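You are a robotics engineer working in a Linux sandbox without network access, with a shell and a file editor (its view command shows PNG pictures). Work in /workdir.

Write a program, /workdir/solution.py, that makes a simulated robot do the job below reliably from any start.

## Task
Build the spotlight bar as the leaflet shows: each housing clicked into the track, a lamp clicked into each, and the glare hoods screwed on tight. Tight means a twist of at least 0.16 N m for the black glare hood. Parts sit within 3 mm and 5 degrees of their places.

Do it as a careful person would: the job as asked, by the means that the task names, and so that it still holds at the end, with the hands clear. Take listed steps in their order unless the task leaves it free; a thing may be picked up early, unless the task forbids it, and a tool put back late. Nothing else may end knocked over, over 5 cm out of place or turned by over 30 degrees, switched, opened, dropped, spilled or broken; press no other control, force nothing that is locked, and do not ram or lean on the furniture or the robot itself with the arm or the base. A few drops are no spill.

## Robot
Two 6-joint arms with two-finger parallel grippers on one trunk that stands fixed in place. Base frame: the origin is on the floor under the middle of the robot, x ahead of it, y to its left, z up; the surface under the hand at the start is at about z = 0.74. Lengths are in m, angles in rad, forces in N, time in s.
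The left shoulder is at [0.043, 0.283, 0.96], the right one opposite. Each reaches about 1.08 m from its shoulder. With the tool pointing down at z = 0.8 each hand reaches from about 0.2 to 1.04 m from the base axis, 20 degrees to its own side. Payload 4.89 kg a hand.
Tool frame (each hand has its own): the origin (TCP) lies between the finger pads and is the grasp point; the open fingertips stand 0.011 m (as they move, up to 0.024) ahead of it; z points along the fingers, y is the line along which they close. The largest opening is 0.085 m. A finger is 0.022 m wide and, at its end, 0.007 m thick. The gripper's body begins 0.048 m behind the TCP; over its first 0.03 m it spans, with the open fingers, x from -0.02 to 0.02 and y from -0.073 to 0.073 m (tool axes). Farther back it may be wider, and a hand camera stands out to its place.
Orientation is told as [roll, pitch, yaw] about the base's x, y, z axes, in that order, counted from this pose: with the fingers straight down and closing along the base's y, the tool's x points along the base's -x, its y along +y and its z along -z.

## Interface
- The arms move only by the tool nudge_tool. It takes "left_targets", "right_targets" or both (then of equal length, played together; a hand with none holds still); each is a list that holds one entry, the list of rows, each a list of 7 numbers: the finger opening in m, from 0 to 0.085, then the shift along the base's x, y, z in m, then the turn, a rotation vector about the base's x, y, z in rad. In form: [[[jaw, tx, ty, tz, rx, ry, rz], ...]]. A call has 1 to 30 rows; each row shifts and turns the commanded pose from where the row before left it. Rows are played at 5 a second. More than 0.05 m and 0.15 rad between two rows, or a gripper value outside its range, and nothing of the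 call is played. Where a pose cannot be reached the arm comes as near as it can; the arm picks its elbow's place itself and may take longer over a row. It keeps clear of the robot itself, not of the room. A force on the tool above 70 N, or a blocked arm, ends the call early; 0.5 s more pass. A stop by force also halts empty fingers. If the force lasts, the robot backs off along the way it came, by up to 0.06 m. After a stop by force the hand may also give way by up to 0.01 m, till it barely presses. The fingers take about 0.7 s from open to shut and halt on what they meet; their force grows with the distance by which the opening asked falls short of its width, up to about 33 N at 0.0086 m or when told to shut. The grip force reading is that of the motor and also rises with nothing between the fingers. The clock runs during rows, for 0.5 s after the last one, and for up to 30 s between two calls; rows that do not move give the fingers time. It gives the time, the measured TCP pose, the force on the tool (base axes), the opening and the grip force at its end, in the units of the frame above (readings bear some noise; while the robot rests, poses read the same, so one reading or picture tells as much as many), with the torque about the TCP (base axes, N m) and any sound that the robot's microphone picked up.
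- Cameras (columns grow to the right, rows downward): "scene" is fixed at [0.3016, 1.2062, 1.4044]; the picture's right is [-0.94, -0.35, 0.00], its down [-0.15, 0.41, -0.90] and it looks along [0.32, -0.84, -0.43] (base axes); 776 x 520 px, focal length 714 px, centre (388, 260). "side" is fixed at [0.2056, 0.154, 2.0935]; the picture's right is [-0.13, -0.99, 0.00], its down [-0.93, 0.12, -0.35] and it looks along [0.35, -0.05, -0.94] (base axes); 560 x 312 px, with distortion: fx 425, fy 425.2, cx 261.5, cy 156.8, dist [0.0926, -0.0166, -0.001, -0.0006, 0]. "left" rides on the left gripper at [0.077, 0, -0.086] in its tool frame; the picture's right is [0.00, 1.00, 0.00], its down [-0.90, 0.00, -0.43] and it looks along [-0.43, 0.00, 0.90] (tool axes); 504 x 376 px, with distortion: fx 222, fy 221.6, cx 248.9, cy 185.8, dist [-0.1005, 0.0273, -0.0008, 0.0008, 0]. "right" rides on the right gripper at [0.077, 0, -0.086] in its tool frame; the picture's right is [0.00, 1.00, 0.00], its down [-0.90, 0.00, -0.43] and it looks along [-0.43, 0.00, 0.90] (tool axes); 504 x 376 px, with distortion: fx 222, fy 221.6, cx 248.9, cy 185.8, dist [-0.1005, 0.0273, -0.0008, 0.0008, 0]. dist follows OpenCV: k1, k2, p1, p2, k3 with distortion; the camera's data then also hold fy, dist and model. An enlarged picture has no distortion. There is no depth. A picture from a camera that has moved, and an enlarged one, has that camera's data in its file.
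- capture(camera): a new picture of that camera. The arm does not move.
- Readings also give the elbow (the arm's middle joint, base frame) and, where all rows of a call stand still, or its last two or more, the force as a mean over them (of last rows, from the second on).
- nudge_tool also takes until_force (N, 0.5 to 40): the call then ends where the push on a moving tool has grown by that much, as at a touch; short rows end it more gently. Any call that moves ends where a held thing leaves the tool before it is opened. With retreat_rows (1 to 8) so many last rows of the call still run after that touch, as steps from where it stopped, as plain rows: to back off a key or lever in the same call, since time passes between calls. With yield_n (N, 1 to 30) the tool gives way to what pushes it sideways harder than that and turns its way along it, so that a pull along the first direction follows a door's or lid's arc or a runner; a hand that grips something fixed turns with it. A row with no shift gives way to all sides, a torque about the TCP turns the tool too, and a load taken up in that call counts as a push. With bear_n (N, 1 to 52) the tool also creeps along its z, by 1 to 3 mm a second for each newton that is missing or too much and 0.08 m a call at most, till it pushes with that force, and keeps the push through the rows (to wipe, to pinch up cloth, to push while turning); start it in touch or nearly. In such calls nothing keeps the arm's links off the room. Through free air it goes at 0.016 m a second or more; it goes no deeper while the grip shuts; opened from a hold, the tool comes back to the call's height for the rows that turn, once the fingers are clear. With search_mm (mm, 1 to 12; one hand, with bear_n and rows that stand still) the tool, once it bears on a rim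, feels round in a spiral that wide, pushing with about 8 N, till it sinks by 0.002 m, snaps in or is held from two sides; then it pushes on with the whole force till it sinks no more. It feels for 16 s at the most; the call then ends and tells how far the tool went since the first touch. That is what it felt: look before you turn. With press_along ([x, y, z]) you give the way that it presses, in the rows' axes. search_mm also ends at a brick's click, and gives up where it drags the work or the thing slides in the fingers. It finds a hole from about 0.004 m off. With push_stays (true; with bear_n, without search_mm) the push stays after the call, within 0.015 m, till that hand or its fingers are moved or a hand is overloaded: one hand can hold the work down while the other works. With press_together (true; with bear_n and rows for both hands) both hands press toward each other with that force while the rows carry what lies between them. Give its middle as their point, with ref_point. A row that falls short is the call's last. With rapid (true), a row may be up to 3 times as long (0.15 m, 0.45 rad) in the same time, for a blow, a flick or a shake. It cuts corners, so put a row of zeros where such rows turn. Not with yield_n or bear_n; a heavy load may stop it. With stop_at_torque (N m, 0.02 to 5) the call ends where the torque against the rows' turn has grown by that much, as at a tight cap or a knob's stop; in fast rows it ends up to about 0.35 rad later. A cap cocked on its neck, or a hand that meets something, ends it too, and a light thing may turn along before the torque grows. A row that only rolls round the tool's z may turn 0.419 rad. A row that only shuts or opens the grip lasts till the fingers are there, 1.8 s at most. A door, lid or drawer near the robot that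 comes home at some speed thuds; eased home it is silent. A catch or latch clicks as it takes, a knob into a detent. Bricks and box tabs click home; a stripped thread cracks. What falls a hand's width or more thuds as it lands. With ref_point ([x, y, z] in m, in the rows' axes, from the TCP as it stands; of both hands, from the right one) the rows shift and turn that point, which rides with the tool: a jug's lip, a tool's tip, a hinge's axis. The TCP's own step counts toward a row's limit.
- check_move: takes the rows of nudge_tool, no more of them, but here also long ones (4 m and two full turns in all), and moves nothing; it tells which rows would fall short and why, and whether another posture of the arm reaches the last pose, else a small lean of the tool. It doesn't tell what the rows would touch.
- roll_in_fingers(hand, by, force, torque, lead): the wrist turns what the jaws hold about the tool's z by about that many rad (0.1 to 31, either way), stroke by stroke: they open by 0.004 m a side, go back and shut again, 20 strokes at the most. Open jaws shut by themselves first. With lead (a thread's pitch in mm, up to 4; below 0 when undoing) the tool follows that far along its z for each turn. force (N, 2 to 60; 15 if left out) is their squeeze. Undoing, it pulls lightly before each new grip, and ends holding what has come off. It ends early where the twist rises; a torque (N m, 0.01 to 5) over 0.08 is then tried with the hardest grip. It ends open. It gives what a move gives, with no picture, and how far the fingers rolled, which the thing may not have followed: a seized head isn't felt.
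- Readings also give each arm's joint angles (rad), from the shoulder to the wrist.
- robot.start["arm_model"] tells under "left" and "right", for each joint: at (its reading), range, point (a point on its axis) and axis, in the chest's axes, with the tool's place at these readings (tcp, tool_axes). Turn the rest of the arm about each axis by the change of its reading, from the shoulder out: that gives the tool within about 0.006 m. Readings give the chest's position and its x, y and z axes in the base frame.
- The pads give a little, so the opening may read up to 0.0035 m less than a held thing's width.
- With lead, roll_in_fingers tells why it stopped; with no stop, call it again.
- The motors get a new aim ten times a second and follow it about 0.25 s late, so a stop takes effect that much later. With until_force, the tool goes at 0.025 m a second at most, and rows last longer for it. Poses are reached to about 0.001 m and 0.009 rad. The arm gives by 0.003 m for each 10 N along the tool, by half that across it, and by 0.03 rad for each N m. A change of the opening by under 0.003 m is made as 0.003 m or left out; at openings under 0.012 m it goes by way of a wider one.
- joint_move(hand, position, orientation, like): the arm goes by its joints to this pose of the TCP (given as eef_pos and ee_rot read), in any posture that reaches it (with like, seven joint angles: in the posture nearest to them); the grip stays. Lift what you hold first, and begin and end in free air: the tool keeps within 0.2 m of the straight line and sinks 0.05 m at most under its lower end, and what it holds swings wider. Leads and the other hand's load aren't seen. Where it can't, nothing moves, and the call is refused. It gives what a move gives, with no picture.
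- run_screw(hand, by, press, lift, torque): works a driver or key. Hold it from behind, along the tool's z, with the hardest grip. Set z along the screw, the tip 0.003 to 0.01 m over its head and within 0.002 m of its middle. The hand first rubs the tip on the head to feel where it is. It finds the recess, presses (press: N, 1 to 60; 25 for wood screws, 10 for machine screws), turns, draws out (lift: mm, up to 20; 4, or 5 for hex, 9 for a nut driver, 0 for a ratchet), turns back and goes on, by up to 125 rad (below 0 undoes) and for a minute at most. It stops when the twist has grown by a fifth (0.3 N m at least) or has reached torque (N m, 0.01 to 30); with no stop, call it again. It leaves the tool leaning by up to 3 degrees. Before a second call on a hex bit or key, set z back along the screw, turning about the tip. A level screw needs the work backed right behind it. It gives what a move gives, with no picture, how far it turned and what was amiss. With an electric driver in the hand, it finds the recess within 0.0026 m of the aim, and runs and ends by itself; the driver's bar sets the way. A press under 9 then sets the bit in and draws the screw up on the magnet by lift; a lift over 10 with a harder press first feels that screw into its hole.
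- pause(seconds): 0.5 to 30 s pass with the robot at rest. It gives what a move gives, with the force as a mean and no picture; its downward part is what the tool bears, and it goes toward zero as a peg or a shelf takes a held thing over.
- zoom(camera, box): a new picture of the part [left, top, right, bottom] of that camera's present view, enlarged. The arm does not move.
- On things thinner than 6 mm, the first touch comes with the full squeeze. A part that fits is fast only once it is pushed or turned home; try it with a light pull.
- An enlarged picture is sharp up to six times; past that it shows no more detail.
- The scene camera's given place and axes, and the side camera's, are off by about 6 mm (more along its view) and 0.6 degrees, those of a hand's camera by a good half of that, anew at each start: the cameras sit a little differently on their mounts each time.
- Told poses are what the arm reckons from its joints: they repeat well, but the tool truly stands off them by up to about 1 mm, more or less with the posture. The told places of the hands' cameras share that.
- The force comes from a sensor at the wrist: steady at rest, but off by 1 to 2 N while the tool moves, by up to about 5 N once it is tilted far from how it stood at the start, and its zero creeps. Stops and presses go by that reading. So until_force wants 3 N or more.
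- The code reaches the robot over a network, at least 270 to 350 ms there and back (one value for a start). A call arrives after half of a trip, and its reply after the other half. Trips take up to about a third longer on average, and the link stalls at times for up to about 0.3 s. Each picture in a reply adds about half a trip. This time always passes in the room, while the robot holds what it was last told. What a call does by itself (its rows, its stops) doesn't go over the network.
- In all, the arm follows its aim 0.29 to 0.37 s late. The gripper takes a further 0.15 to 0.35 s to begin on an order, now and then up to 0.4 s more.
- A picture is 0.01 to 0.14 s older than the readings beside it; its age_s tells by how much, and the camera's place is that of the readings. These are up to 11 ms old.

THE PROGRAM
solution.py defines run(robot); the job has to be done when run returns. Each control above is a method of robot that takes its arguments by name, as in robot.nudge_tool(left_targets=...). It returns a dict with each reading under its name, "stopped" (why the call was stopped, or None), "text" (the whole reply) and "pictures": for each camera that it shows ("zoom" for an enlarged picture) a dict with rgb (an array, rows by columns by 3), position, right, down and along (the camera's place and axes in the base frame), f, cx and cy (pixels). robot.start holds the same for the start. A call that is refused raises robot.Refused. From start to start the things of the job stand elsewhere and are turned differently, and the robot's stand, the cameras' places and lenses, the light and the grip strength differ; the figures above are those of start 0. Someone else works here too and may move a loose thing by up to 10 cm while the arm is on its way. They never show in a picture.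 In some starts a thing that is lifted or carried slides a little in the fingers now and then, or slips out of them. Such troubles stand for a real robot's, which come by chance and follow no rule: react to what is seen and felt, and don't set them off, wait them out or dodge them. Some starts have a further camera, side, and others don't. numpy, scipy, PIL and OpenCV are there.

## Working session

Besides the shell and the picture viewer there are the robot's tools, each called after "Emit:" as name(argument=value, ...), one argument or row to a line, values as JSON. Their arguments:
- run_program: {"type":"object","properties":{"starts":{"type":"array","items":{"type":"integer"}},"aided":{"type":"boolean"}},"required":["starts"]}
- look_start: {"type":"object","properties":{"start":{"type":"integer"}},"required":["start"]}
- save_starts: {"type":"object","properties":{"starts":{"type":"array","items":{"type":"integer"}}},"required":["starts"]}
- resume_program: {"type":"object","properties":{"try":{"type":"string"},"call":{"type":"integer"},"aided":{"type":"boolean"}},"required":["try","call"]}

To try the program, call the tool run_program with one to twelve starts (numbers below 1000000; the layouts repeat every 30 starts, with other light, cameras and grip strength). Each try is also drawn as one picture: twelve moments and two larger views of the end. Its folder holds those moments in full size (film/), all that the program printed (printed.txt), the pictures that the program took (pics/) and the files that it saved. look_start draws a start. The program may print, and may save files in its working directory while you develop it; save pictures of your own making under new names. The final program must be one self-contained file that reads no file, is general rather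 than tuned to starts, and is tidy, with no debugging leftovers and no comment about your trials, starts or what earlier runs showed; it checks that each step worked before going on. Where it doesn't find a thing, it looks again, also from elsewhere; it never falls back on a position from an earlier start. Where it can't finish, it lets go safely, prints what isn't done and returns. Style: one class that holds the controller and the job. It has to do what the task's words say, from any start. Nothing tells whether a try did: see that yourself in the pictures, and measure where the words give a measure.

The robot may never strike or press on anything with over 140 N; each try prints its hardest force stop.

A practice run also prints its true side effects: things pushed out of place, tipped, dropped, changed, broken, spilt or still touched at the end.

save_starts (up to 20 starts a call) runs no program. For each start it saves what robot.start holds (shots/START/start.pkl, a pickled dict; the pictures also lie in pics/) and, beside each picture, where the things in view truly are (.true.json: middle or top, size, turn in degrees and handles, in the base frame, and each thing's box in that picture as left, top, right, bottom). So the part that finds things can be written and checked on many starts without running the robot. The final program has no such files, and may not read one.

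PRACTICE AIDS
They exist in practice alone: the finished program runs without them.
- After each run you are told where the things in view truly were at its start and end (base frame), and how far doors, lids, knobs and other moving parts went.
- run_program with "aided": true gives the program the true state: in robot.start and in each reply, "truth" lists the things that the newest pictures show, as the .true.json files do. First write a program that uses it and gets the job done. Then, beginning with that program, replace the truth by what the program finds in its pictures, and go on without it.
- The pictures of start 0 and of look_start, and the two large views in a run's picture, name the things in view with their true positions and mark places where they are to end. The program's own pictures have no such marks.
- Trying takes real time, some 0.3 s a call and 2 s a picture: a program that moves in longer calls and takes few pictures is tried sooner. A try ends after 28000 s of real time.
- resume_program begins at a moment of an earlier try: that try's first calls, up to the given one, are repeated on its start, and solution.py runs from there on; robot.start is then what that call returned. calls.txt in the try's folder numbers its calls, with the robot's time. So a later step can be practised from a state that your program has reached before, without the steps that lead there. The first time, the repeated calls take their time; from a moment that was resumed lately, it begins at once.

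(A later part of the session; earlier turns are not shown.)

```bash
cd /workdir; ls runs | tail -5; for r in 243 259 268 252; do echo "== $r"; grep -n "PICK lamp\|SET DOWN\|Looking\|load lamp\|fallen\|DROP\|sight lamp\|press\|PUSH" runs/023_start$r/log.txt | cut -c1-150 | sed -n '4,60p'; done
```

```text
022_start231
023_start243
023_start252
023_start259
023_start268
== 243
35:[97] press True 1 [-10.    0.1  26.5]
36:[99] PICK lamp right 0.0 [ 0.7994 -0.2744  0.8167] 0.053
37:[102] sight lamp [0.98] [ 0.7981 -0.2736  0.7821] 0
38:[102] sight lamp [0.89] [ 0.7427 -0.3125  0.7821] 0
39:[102] sight lamp [0.86] [ 0.687  -0.3518  0.7821] 0
40:[102] sight lamp [0.98] [ 0.7981 -0.2736  0.7822] 0
41:[108] load lamp [-0.7 -0.1 -0.3] [0.005 0.002 0.003] [0.65, 0.44, 0.46, 0.65, 0.67, 0.47, 0.6, 0.54, 0.36]
44:DROP lamp 111 [ 0.393 -0.154  0.872]
46:Looking again, since the lamp has slipped out of the fingers.
47:[132] fallen lamp [ 0.3937 -0.156   0.8451] tilt 0 True False 0.92
49:[132] PUSH IN 0
51:[138] press True 1 [-3.8  6.6 27.2]
52:[139] PICK lamp right 0.0 [ 0.7437 -0.3131  0.8167] 0.053
53:[142] sight lamp [0.95] [ 0.7426 -0.3127  0.7822] 0
54:[142] sight lamp [0.95] [ 0.7426 -0.3127  0.7822] 0
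55:[142] sight lamp [0.88] [ 0.6873 -0.3517  0.7821] 0
56:DROP lamp 147 [ 0.692 -0.234  0.876]
58:Looking again, since the lamp has slipped out of the fingers.
59:[168] fallen lamp [ 0.663  -0.2435  0.7553] tilt 70 False False 0.81
61:[168] PICK lamp right 0.0 [ 0.6879 -0.3514  0.8168] 0.053
62:[170] sight lamp [0.94] [ 0.6871 -0.3515  0.7822] 0
64:[170] sight lamp [0.94] [ 0.6871 -0.3515  0.7823] 0
65:[170] sight lamp [0.63, 0.55] [ 0.6622 -0.2436  0.7553] 71
66:DROP lamp 175 [ 0.54  -0.181  0.91 ]
68:Looking again, since the lamp has slipped out of the fingers.
70:[196] PICK lamp right -1.57 [ 0.6505 -0.2395  0.776 ] 0.053
71:[198] sight lamp [0.73, 0.74] [ 0.6618 -0.2445  0.7552] 72
73:[198] sight lamp [0.74, 0.75] [ 0.6619 -0.2445  0.7552] 73
74:[202] SET DOWN
75:[206] PICK lamp left 0.79 [0.5754 0.071  0.7691] 0.053
76:[209] sight lamp [0.34, 0.43] [0.6006 0.0962 0.7584] 90
78:Looking again, since the lamp isn't where it was.
80:[257] fallen lamp [0.6059 0.1018 0.7547] tilt 67 False False 0.78
82:[257] PICK lamp left 0.79 [0.5855 0.0815 0.7783] 0.053
83:[260] sight lamp [0.53, 0.72] [0.6063 0.1018 0.7499] 75
84:[262] sight lamp [0.45, 0.57] [0.6063 0.1018 0.7499] 75
86:Looking again, since the lamp isn't where it was.
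87:[280] fallen lamp [0.6065 0.1018 0.754 ] tilt 67 False False 0.76
89:[280] PICK lamp right 0.79 [0.5861 0.0816 0.7777] 0.053
90:[282] sight lamp [0.52, 0.65] [0.6065 0.1018 0.754 ] 67
92:Looking again, since the lamp isn't where it was.
== 259
30:[87] PICK lamp right 0.0 [ 0.7896 -0.3463  0.8167] 0.053
31:[90] sight lamp [0.97] [ 0.7896 -0.3468  0.782 ] 0
32:[90] sight lamp [0.94] [ 0.7234 -0.3613  0.782 ] 0
33:[90] sight lamp [0.97] [ 0.7896 -0.3468  0.782 ] 0
34:[96] load lamp [-0.2  0.2  0.5] [0.01  0.002 0.003] [0.98]
37:DROP lamp 99 [0.679 0.073 0.856]
39:Looking again, since the lamp has slipped out of the fingers.
40:[120] fallen lamp [0.679  0.0734 0.8458] tilt 0 True False 0.92
42:[120] PUSH IN 0
44:[126] press True 1 [-7.   2.1 29. ]
45:[127] PICK lamp right 0.0 [ 0.7235 -0.361   0.8167] 0.053
46:[130] sight lamp [0.97] [ 0.7229 -0.3613  0.7821] 0
47:[130] sight lamp [0.97] [ 0.7229 -0.3613  0.7821] 0
48:[130] sight lamp [0.97] [ 0.6567 -0.3759  0.782 ] 0
49:[136] load lamp [-0.9 -0.1 -0.4] [0.001 0.002 0.001] [1.0]
52:DROP lamp 139 [ 0.682 -0.177  0.856]
54:Looking again, since the lamp has slipped out of the fingers.
55:[160] fallen lamp [ 0.6821 -0.1771  0.8457] tilt 0 True False 0.79
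57:[160] PUSH IN 2
59:[166] press True 1 [-5.7 -1.4 27.9]
60:[167] PICK lamp right 0.0 [ 0.6566 -0.3756  0.8167] 0.053
61:[169] sight lamp [0.98] [ 0.6569 -0.3759  0.7821] 0
62:[169] sight lamp [0.98] [ 0.6569 -0.3759  0.7821] 0
63:DROP lamp 174 [ 0.678 -0.083  0.921]
65:Looking again, since the lamp has slipped out of the fingers.
66:[195] fallen lamp [ 0.6232 -0.1616  0.7555] tilt 69 False False 0.86
68:[195] PUSH FREE lamp [ 0.6232 -0.1616  0.7555] ('left', array([-0.023 ,  0.0554,  0.    ]))
70:Looking again, since no lamp could be taken.
71:[219] fallen lamp [ 0.6159 -0.1093  0.7564] tilt 67 False False 0.9
73:[219] PICK lamp left 0.95 [ 0.6211 -0.1351  0.7811] 0.053
74:[222] sight lamp [0.69, 0.91] [ 0.6161 -0.1092  0.7585] 71
76:[222] sight lamp [0.89] [ 0.6161 -0.1092  0.7585] 71
77:[222] PICK lamp left 1.15 [ 0.6203 -0.1337  0.7816] 0.044
78:[224] sight lamp [0.91] [ 0.6163 -0.1089  0.7585] 71
80:[224] sight lamp [0.91] [ 0.6163 -0.1089  0.7585] 71
81:[228] SET DOWN
82:[232] PICK lamp right 0.79 [ 0.5404 -0.1743  0.7735] 0.053
83:[235] sight lamp [0.47, 0.49] [ 0.5152 -0.1995  0.7629] 90
85:Looking again, since the lamp isn't where it was.
86:[254] fallen lamp [ 0.5088 -0.2043  0.7561] tilt 66 False False 0.74
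88:[254] PICK lamp right 0.79 [ 0.5281 -0.1835  0.7802] 0.053
89:[256] sight lamp [0.6, 0.63] [ 0.5088 -0.2043  0.7561] 66
91:Looking again, since the lamp isn't where it was.
92:[275] fallen lamp [ 0.509  -0.2044  0.7559] tilt 67 False False 0.74
94:[275] PICK lamp left 0.79 [ 0.5286 -0.1837  0.7799] 0.053
95:[278] sight lamp [0.59, 0.64] [ 0.509  -0.2044  0.7559] 67
97:Looking again, since the lamp isn't where it was.
== 268
29:[89] PICK lamp right 0.0 [ 0.6662 -0.2085  0.8166] 0.053
30:[91] sight lamp [0.97] [ 0.6658 -0.2085  0.782 ] 0
31:[91] sight lamp [0.97] [ 0.6658 -0.2085  0.7821] 0
32:[91] sight lamp [1.0] [ 0.598  -0.2076  0.7821] 0
33:DROP lamp 96 [0.647 0.058 0.92 ]
35:Looking again, since the lamp has slipped out of the fingers.
37:[117] PICK lamp left 0.0 [ 0.5978 -0.2074  0.8168] 0.053
38:[120] sight lamp [0.98] [ 0.5981 -0.2079  0.7821] 0
39:[120] sight lamp [0.86] [ 0.53   -0.2067  0.782 ] 0
40:[120] sight lamp [0.98] [ 0.5981 -0.2079  0.7822] 0
41:[126] load lamp [-0.2  0.3 -0.1] [0.003 0.    0.   ] [0.99]
44:DROP lamp 130 [ 0.657 -0.033  0.857]
46:Looking again, since the lamp has slipped out of the fingers.
47:[150] fallen lamp [ 0.6568 -0.0345  0.8459] tilt 0 True False 0.91
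51:[180] PUSH IN 2
53:[185] press True 1 [-6.5 -1.7 30.4]
54:[186] PICK lamp left 0.0 [ 0.5298 -0.2063  0.8167] 0.053
55:[189] sight lamp [0.95] [ 0.5305 -0.2066  0.782 ] 0
56:[189] sight lamp [0.95] [ 0.5305 -0.2066  0.782 ] 0
57:[195] load lamp [-0.1  0.2  0.3] [0.001 0.002 0.   ] [0.97]
60:DROP lamp 198 [0.645 0.09  0.856]
62:Looking again, since the lamp has slipped out of the fingers.
63:[218] fallen lamp [0.6464 0.0904 0.8451] tilt 0 True False 0.88
67:[248] fallen lamp [0.867  0.2248 0.7612] tilt 40 False False 0.75
68:[248] PUSH IN 1
70:[254] press True 1 [-5.3  1.3 27.2]
71:[255] PUSH FREE lamp [0.867  0.2248 0.7612] None
72:[255] PUSH FREE hood [0.7742 0.0008 0.7621] ('left', array([-0.023 ,  0.0554,  0.    ]))
74:Looking again, since no lamp could be taken.
75:[278] fallen hood [0.7546 0.0518 0.7608] tilt 1 False False 1.0
77:[278] PUSH FREE lamp [0.8683 0.2351 0.7612] None
78:[278] PUSH FREE hood [0.7546 0.0518 0.7608] ('right', array([-0.  , -0.06,  0.  ]))
80:Looking again, since no lamp could be taken.
81:[302] fallen hood [ 0.7564 -0.0035  0.7619] tilt 1 False False 1.0
83:[302] PUSH FREE lamp [0.8693 0.2373 0.7612] None
84:[302] PUSH FREE hood [ 0.7564 -0.0035  0.7619] ('left', array([0.  , 0.06, 0.  ]))
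86:Looking again, since no lamp could be taken.
== 252
30:[85] PICK lamp right 0.0 [ 0.8573 -0.3591  0.8167] 0.053
31:[88] sight lamp [0.98] [ 0.8574 -0.3592  0.7821] 0
32:[88] sight lamp [0.97] [ 0.7895 -0.356   0.7822] 0
33:[88] sight lamp [0.97] [ 0.8574 -0.3592  0.7822] 0
34:DROP lamp 93 [ 0.759 -0.175  0.923]
36:Looking again, since the lamp has slipped out of the fingers.
37:[114] fallen lamp [ 0.7596 -0.1755  0.8455] tilt 0 True False 0.9
39:[114] PUSH IN 2
41:[119] press True 1 [-7.5 -2.1 28.6]
42:[120] PICK lamp right 0.0 [ 0.7893 -0.3561  0.8169] 0.053
43:[122] sight lamp [0.98] [ 0.7894 -0.3562  0.7823] 0
44:[122] sight lamp [0.94] [ 0.7215 -0.3529  0.7822] 0
45:[122] sight lamp [0.98] [ 0.7894 -0.3562  0.7824] 0
46:[128] load lamp [-0.1 -0.1  0.8] [0.    0.003 0.   ] [0.97]
50:[134] press True 1 [-4.7 -2.1 27.9]
51:[136] PICK lamp right 0.0 [ 0.7215 -0.3529  0.8169] 0.053
52:[138] sight lamp [0.97] [ 0.7216 -0.3528  0.7823] 0
53:[138] sight lamp [0.97] [ 0.7216 -0.3528  0.7824] 0
54:DROP lamp 143 [ 0.727 -0.286  0.904]
56:Looking again, since the lamp has slipped out of the fingers.
58:[164] PICK lamp right 0.0 [ 0.7256 -0.2919  0.8167] 0.053
59:[166] sight lamp [0.36, 0.92] [ 0.7233 -0.287   0.7692] 3
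60:[168] sight lamp [0.91] [ 0.7234 -0.2868  0.7691] 4
62:[168] sight lamp [0.91] [ 0.7234 -0.2868  0.769 ] 4
63:DROP lamp 173 [0.75  0.009 0.919]
65:Looking again, since the lamp has slipped out of the fingers.
68:[224] fallen lamp [ 0.9653 -0.0969  0.7713] tilt 35 False False 0.61
69:[224] PUSH FREE lamp [ 0.9653 -0.0969  0.7713] None
70:[224] PUSH FREE hood [ 0.63   -0.1563  0.7622] ('left', array([-0.0424,  0.0424,  0.    ]))
72:Looking again, since no lamp could be taken.
73:[248] fallen hood [ 0.5926 -0.1151  0.7613] tilt 2 False False 1.0
74:[248] fallen lamp [ 0.9662 -0.0939  0.771 ] tilt 43 False False 0.71
76:[248] PUSH FREE lamp [ 0.9662 -0.0939  0.771 ] None
77:[248] PUSH FREE hood [0.84   0.2549 0.7622] ('left', array([0.023 , 0.0554, 0.    ]))
79:Looking again, since no lamp could be taken.
80:[272] fallen hood [0.8594 0.3028 0.7624] tilt 2 False False 1.0
82:[302] fallen lamp [ 0.9635 -0.0913  0.7745] tilt 43 False False 0.71
84:[302] PUSH FREE lamp [ 0.9635 -0.0913  0.7745] None
85:[302] PUSH FREE hood [0.718  0.2489 0.7621] ('left', array([-0.0554,  0.023 ,  0.    ]))
87:Looking again, since no lamp could be taken.
```

```bash
cd /workdir; ls; cat mk.sh; wc -l src/*.py
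```

```text
__pycache__
lib0.py
mk.sh
pics
runs
shots
solution.py
src
src_ctx3
src_ctx4
start0
tmp
#!/bin/sh
# mk.sh [tail-files]: build solution.py from src (plus the development harness and tails)
cd /workdir
if [ -n "$1" ]; then cat src/*.py tmp/devlib.py "$@" > solution.py; else cat src/*.py > solution.py; fi
python3 -m py_compile solution.py
  135 src/a_head.py
  239 src/b_parts.py
  320 src/c_motion.py
  160 src/d_vision.py
  288 src/e_find.py
  159 src/f_plan.py
  427 src/g_job.py
 1728 total
```

```bash
cd /workdir; cat src/a_head.py src/b_parts.py
```

```text
"""Builds the spotlight bar: three housings into the track, a lamp into each, three hoods on top."""
import contextlib
import functools
import itertools
from types import SimpleNamespace

import cv2
import numpy as np
from scipy import ndimage, optimize
from scipy.spatial.transform import Rotation

MM = 0.001
HANDS = ("left", "right")
X, Y, Z = np.eye(3)
DOWN = np.diag([-1.0, 1.0, -1.0])


def unit(v):
    v = np.asarray(v, float)
    return v / np.maximum(np.linalg.norm(v, axis=-1, keepdims=True), 1e-12)


def turn(vector):
    return cv2.Rodrigues(np.array(vector, float))[0]


def turn_vector(rotation):
    return Rotation.from_matrix(rotation).as_rotvec()


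def frame(place=(0, 0, 0), rotation=np.eye(3)):
    pose = np.eye(4)
    pose[:3, :3], pose[:3, 3] = rotation, place
    return pose


def inverse(pose):
    return frame(-pose[:3, :3].T @ pose[:3, 3], pose[:3, :3].T)


def carry(pose, points):
    return np.asarray(points) @ pose[:3, :3].T + pose[:3, 3]


def shifted(pose, by):
    return frame(pose[:3, 3] + by, pose[:3, :3])


def straightened(pose):
    """The pose without the rounding errors that its axes have gathered."""
    return frame(pose[:3, 3], Rotation.from_matrix(pose[:3, :3]).as_matrix())


def spun(pose, angle):
    return pose @ frame(rotation=turn(Z * angle))


def angle_between(a, b):
    return np.arccos(np.clip((np.sum(a[:3, :3] * b[:3, :3]) - 1) / 2, -1, 1))


def wrap(angle):
    return (angle + np.pi) % (2 * np.pi) - np.pi


def to_box(points, low, high):
    """Signed distance from points to a box whose corners are given in mm."""
    low, high = np.multiply(low, MM), np.multiply(high, MM)
    q = np.abs(points - (low + high) / 2) - (high - low) / 2
    return np.linalg.norm(np.maximum(q, 0), axis=-1) + np.minimum(q.max(-1), 0)


def to_drum(points, radius, low, high):
    """Signed distance from points to a cylinder round z whose measures are given in mm."""
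    out = np.hypot(points[..., 0], points[..., 1]) - radius * MM
    up = np.abs(points[..., 2] - (low + high) / 2 * MM) - (high - low) / 2 * MM
    return np.hypot(np.maximum(out, 0), np.maximum(up, 0)) + np.minimum(np.maximum(out, up), 0)


# An edge sample is a row of: point, tangent, the normals of its two faces, rounding radius, how
# it shows, tone (+1 where the part is the brighter side, -1 the darker, 0 either) and colour.
OUTLINE, FACE = range(2)
RED, GREEN, BLUE, COOL = range(4)
CHANNELS = np.float32([[1, 0, 0, -0.9], [0, 1, 0, 0], [0, 0, 1, 1.5]])


def edge_rows(points, tangents, first, second, radius, *traits):
    count = len(points)
    columns = [np.broadcast_to(v, (count, 3)) for v in (points * MM, tangents, first, second)]
    return np.hstack(columns + [np.tile([radius * MM, *traits], (count, 1))])


def straight_edge(a, b, count, first, second, *traits, radius=0.0):
    a, b = np.array(a, float), np.array(b, float)
    points = a + np.outer((np.arange(count) + 1.0) / (count + 1), b - a)
    return edge_rows(points, unit(b - a), first, second, radius, *traits)


def round_edge(radius, z, count, first, second, *traits, middle=(0, 0)):
    """A circle round z; the normals of its faces are given as (outward, upward)."""
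    angle = np.arange(count) * 2 * np.pi / count
    out = np.outer(np.cos(angle), X) + np.outer(np.sin(angle), Y)
    normals = [unit(out * n[0] + Z * n[1]) for n in (first, second)]
    return edge_rows(out * radius + [*middle, z], np.cross(Z, out), *normals, 0.0, *traits)


def barrel_edges(low, high, count, *traits):
    """The sides of a cylinder or cone round z whose ends are given as (radius, z)."""
    edges, half = [], np.pi / 48
    slope = (low[0] - high[0]) / (high[1] - low[1])
    for angle in np.arange(48) * 2 * half:
        first, out, second = (turn(Z * (angle + aside)) @ X for aside in (-half, 0, half))
        edges.append(straight_edge(out * low[0] + Z * low[1], out * high[0] + Z * high[1], count,
                                   unit(first + Z * slope), unit(second + Z * slope), OUTLINE, *traits))
    return edges


def flat_edges(middle, half, counts, *traits):
    """The border of a level rectangle."""
    edges = []
    for (out, along, count), side in itertools.product(((Y, X, counts[0]), (X, Y, counts[1])), (-1, 1)):
        centre = middle + side * out * [*half, 0]
        reach = along * [*half, 0]
        edges.append(straight_edge(centre - reach, centre + reach, count, Z, side * out, FACE, *traits))
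    return edges


def box_edges(middle, half, counts, rounding, *traits):
    edges, half = [], np.array(half, float)
    for i, s, t in itertools.product(range(3), (-1, 1), (-1, 1)):
        along, first, second = np.roll(np.eye(3), -i, axis=0) * [[1], [s], [t]]
        centre = middle + (first + second) * (half - rounding)
        edges.append(straight_edge(centre - along * half, centre + along * half, counts[i], first, second,
                                   OUTLINE, *traits, radius=rounding))
    return edges


# The parts, in mm. Each has its origin in the middle of its underside and its z upward as built.
SEAT_PITCH = 125
HOLE_PITCH = 68
SLOT_FLOOR = 8
RAIL_TOP = 26


def track_edges():
    edges = box_edges(np.array([0, 0, 2.0]), (200, 40, 2), (50, 10, 0), 0.3, 1, BLUE)
    for x in (-SEAT_PITCH, 0, SEAT_PITCH):
        edges += flat_edges(np.array([x, 0, RAIL_TOP]), (35.5, 10.35), (16, 6), -1, GREEN)
        for y in (-5.5, 5.5):
            edges += flat_edges(np.array([x, y, SLOT_FLOOR + 0.2]), (35.5, 1.65), (8, 0), 1, RED)
    for middle in itertools.product((-186, 186), (-28, 28)):
        edges.append(round_edge(2.2, 4, 8, (0, 1), (1, 0), FACE, -1, GREEN, middle=middle))
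    return edges


def track_distance(points):
    pitch = SEAT_PITCH * MM
    in_seat = points - X * pitch * np.clip(np.round(points[..., :1] / pitch), -1, 1)
    rail = np.maximum(to_box(points, (-190, -14.5, 0), (190, 14.5, RAIL_TOP)),
                      -to_box(in_seat, (-35.5, -10.4, SLOT_FLOOR), (35.5, 10.4, 99)))
    return np.minimum(rail, to_box(points, (-200, -40, 0), (200, 40, 4)))


def foot_edges():
    return box_edges(np.array([0, 0, 15.0]), (34.95, 10, 15), (20, 8, 10), 1.3, -1, GREEN)


def housing_edges():
    return (foot_edges() + barrel_edges((22.57, 48), (22.57, 90), 16, 1, BLUE)
            + [round_edge(22.55, 47.5, 40, (1, 0), (1, -1), OUTLINE, 1, BLUE),
               round_edge(18.7, 43.9, 40, (1, -1), (0, -1), OUTLINE, 1, BLUE),
               round_edge(18.55, 104, 40, (1, 1), (0, 1), OUTLINE, 1, BLUE),
               round_edge(16.25, 104, 48, (0, 1), (1, 0), FACE, -1, GREEN)])


def housing_distance(points):
    return np.minimum.reduce([to_box(points, (-35, -10, 0), (35, 10, 30)), to_drum(points, 6, 30, 44),
                              to_drum(points, 22.5, 47.5, 92), to_drum(points, 19, 44, 103.5)])


def lamp_edges():
    return (barrel_edges((8, 1), (8, 12), 4, 1, COOL) + barrel_edges((8, 12), (17.2, 32), 8, 1, COOL)
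            + [round_edge(17.45, 45.5, 48, (0, 1), (1, 0), FACE, 1, COOL),
               round_edge(17.3, 32, 32, (1, -0.9), (1, 0.5), FACE, 1, COOL),
               round_edge(8, 0.5, 24, (1, 0), (0, -1), OUTLINE, 1, COOL),
               round_edge(4.85, 36, 16, (0, 1), (1, 0), FACE, -1, BLUE)])


def held_lamp_edges():
    return [round_edge(17.45, 45.5, 48, (0, 1), (1, 0), FACE, 0, BLUE),
            round_edge(14.4, 46.5, 32, (0, 1), (1, 0), FACE, 0, BLUE),
            round_edge(4.85, 36, 24, (0, 1), (1, 0), FACE, 0, RED),
            round_edge(17.45, 32, 48, (1, 0), (0, -1), OUTLINE, 0, BLUE),
            round_edge(8, 1, 48, (1, 0), (0, -1), OUTLINE, 1, BLUE)]


def lamp_distance(points):
    radius = np.interp(points[..., 2] / MM, (12, 32), (8, 17.3))
    return np.maximum(to_drum(points, radius, 0, 46), -to_drum(points, 14.4, 35, 60))


def hood_edges():
    return (barrel_edges((24, 26), (24, 44), 8, -1, GREEN) + barrel_edges((24.5, 6), (24.5, 20), 6, -1, GREEN)
            + [round_edge(24, 44, 56, (1, 0), (0, 1), OUTLINE, -1, GREEN),
               round_edge(24, 0, 56, (1, 0), (0, -1), OUTLINE, -1, GREEN)])


def held_hood_edges():
    return barrel_edges((24.5, 3), (24.5, 16), 6, -1, GREEN) + hood_edges()[-2:] + [
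        round_edge(20.9, 45, 56, (0, 1), (-1, 0), OUTLINE, 0, GREEN)]


def hood_distance(points):
    return to_drum(points, 24, 0, 44.5)


LEAN = frame((0, 0, 5 * MM), turn(Y * np.pi / 6))


def leaflet_edges():
    foot, top = carry(LEAN, [(0, 0, 0), (0, 0, 0.3)]) / MM
    face, _, up = LEAN[:3, :3].T * [[-1], [1], [1]]
    half = 210 * Y
    return ([straight_edge(foot - half, foot + half, 30, face, -up, FACE, 1, BLUE),
             straight_edge(top - half, top + half, 30, face, up, FACE, 1, GREEN)]
            + [straight_edge(foot + s * half, top + s * half, 30, face, s * Y, FACE, 1, BLUE) for s in (-1, 1)])


def leaflet_distance(points):
    return to_box(carry(inverse(LEAN), points), (0, -210, 0), (130, 210, 300))


def block_distance(points):
    return to_box(points, (-100, -30, 0), (100, 30, 34))


def block_edges():
    return flat_edges(np.array([0, 0, 34.0]), (100, 30), (30, 10), -1, RED)


def track_tone(points):
    return np.select([points[..., 2] > 0.02, np.abs(points[..., 1]) < 0.011], [1, -1], 0.3)


def housing_tone(points):
    in_mouth = (points[..., 2] > 0.1) & (np.hypot(points[..., 0], points[..., 1]) < 0.016)
    return np.select([in_mouth, points[..., 2] < 0.032, points[..., 2] < 0.044], [-1, -1, 0], 1)


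def lamp_tone(points):
    return np.select([points[..., 2] < 0.032, points[..., 2] > 0.045, np.hypot(points[..., 0], points[..., 1]) < 0.016],
                     [1, 0.8, 0.4], 0.3)


def leaflet_tone(points):
    return np.where(points[..., 0] < 0.025, 1, np.nan)


def part(edges, distance, tone, middle, span, rests, **measures):
    """A ball of radius `span` round `middle` holds the part. Each of its `rests` is a way to stand or lie:
    its tilt in degrees, the height of its middle and the height at which its outline shows."""
    poses = [frame(Z * height * MM, turn(X * np.radians(tilt))) @ frame(-np.multiply(middle, MM))
             for tilt, height, _ in rests]
    return SimpleNamespace(edges=np.vstack(edges), distance=distance, middle=np.multiply(middle, MM), span=span * MM,
                           tone=tone if callable(tone) else lambda points: np.full(points.shape[:-1], tone),
                           rests=[(pose, rest[2] * MM) for pose, rest in zip(poses, rests)],
                           **{name: value * MM for name, value in measures.items()})


# The fingers take a part by its `radius`, `bite` behind their tips at the height `grip` and keep above `floor`.
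# `home` is its height over the table once it is built in. It meets its seat `entry` above that and slides in
# freely as far as `catch` above it.
PARTS = {
    "track": part(track_edges(), track_distance, track_tone, (0, 0, 13), 206, [(0, 13, 22)]),
    "leaflet": part(leaflet_edges(), leaflet_distance, leaflet_tone, (10, 0, 22), 345, [(0, 22, 22)]),
    "housing": part(housing_edges(), housing_distance, housing_tone, (0, 0, 52), 64,
                    [(90, 22.5, 22), (0, 52, 104), (180, 52, 104)],
                    length=104, radius=22.5, grip=66, bite=14.5, floor=0, home=SLOT_FLOOR, entry=18, catch=1.3),
    "lamp": part(lamp_edges(), lamp_distance, lamp_tone, (0, 0, 23), 30,
                 [(0, 42, 65), (74, 14, 22), (180, 23.5, 22), (0, 23, 46)],
                 length=46.5, radius=17.4, grip=42.5, bite=8, floor=34.5, home=81, entry=31, catch=1.3),
    "hood": part(hood_edges(), hood_distance, -1.0, (0, 0, 22.5), 34, [(0, 22.5, 22), (90, 24.5, 22)],
                 length=45, radius=24.4, grip=30, bite=13, floor=12, home=100.5, entry=27, catch=4.4),
    "block": part(block_edges(), block_distance, -0.2, (0, 0, 17), 106, [(0, 17, 22)]),
}
STEPS = ("housing", "lamp", "hood")

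# The parts with the edges that show clearly between the fingers.
HELD_SHAPES = {kind: SimpleNamespace(**{**vars(PARTS[kind]), "edges": np.vstack(edges)})
               for kind, edges in zip(STEPS, (foot_edges(), held_lamp_edges(), held_hood_edges()))}

# The hood's thread: its length as an angle, its lead per rad, the twist (N m) to which it is tightened,
# and the number of ribs round it.
THREAD = 18.5
LEAD = 1.5 * MM / (2 * np.pi)
TIGHT = 0.235
RIBS = 36


class Thing:
    """A thing on the table or in a hand."""

    def __init__(self, kind, pose):
        self.kind, self.shape, self.pose, self.in_hand = kind, PARTS[kind], pose, None
        self.troubles, self.turned = 0, 0.0


def centre(thing):
    return carry(thing.pose, thing.shape.middle)


def distance(thing, points):
    return thing.shape.distance(carry(inverse(thing.pose), points))


def tipped(thing, vector):
    """A thing's pose once it is turned about its middle by a vector in its own frame."""
    return thing.pose @ frame(thing.shape.middle, turn(vector)) @ frame(-thing.shape.middle)


@functools.cache
def skin(kind):
    """Points spread over a part's surface, counted from its middle, with their normals and tones."""
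    shape = PARTS[kind]
    span = np.linspace(-shape.span, shape.span, 13)
    points = shape.middle + np.reshape(np.meshgrid(span, span, span), (3, -1)).T @ turn((0.3, 0.5, 0.2))
    points = points[np.abs(shape.distance(points)) < shape.span / 12]
    normals = unit(np.transpose([shape.distance(points + step) - shape.distance(points - step) for step in np.eye(3) * MM]))
    points -= normals * shape.distance(points)[:, None]
    return points - shape.middle, normals, shape.tone(points)


def surface(thing):
    return carry(thing.pose, thing.shape.middle + skin(thing.kind)[0])


# The map of the table on which things are sought.
CELL = 0.003
FOUND = 0.7
LIKELY = 0.6
SPOTS = np.array(sorted(itertools.product(np.arange(-4, 5) * 0.09, repeat=2), key=np.linalg.norm))
SURVEY = (((0.5, 0.4), (0.5, 0.13), (0.78, 0.13), (0.78, 0.4)),
          ((0.42, 0.5), (0.42, 0.25), (0.5, 0.0), (0.66, 0.05), (0.66, 0.27), (0.8, 0.27), (0.66, 0.52)))
MAP = np.stack(np.meshgrid(np.arange(0.27, 1.14, CELL), np.arange(-0.63, 0.69, CELL), indexing="ij"), -1)

# The gripper, in the tool's frame.
WIDE = 0.085
CAMERA_PLACE = np.array([0.077, 0.0, -0.086])
CAMERA_AXIS = unit([-0.43, 0.0, 0.903])


def fingertip(opening):
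    """How far the fingertips stand ahead of the TCP at this opening."""
    return np.sqrt(0.057 ** 2 - (opening / 2 - 0.006) ** 2) - 0.0327


def gripper_distance(points, opening):
    points = np.stack([points[..., 0], np.abs(points[..., 1]), points[..., 2]], -1)
    half, tip = opening / 2 / MM, fingertip(opening) / MM
    return np.minimum.reduce([to_box(points, (-12, half - 1, tip - 42), (12, half + 15, tip + 1)),
                              to_box(points, (-21, half - 4, tip - 56), (21, half + 35, tip - 35)),
                              to_box(points, (-22, half - 18, -100), (22, 80, tip - 50)),
                              to_box(points, (-24, -45, -200), (24, 45, -45))])


def gripper_balls(opening):
    """Balls (x, y, z, radius) that cover the gripper and its camera."""
    half, tip = opening / 2 / MM, fingertip(opening) / MM
    finger = [(x, half + y, tip + z, r) for x in (-1, 0, 1) for x, y, z, r in (
        (7.5 * x, 3.5, -3.5, 3.5), (5 * x, 7, -11, 6.5), (5 * x, 7, -20, 6.5), (5 * x, 7, -30, 6.5),
        (11 * x, 7, -46, 10), (8 * x, 23, -47, 10))]
    finger += [(0, (half + 80) / 2, tip - 68, 15), (0, 58, -86, 15), (0, 22, -68, 24)]
    body = [(0, 0, -70, 24), (0, 0, -115, 41), (-42, 0, -100, 24), (55, 0, -115, 12), (84, 0, -98, 22)]
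    return np.array(finger + [(x, -y, z, r) for x, y, z, r in finger] + body) * MM
```

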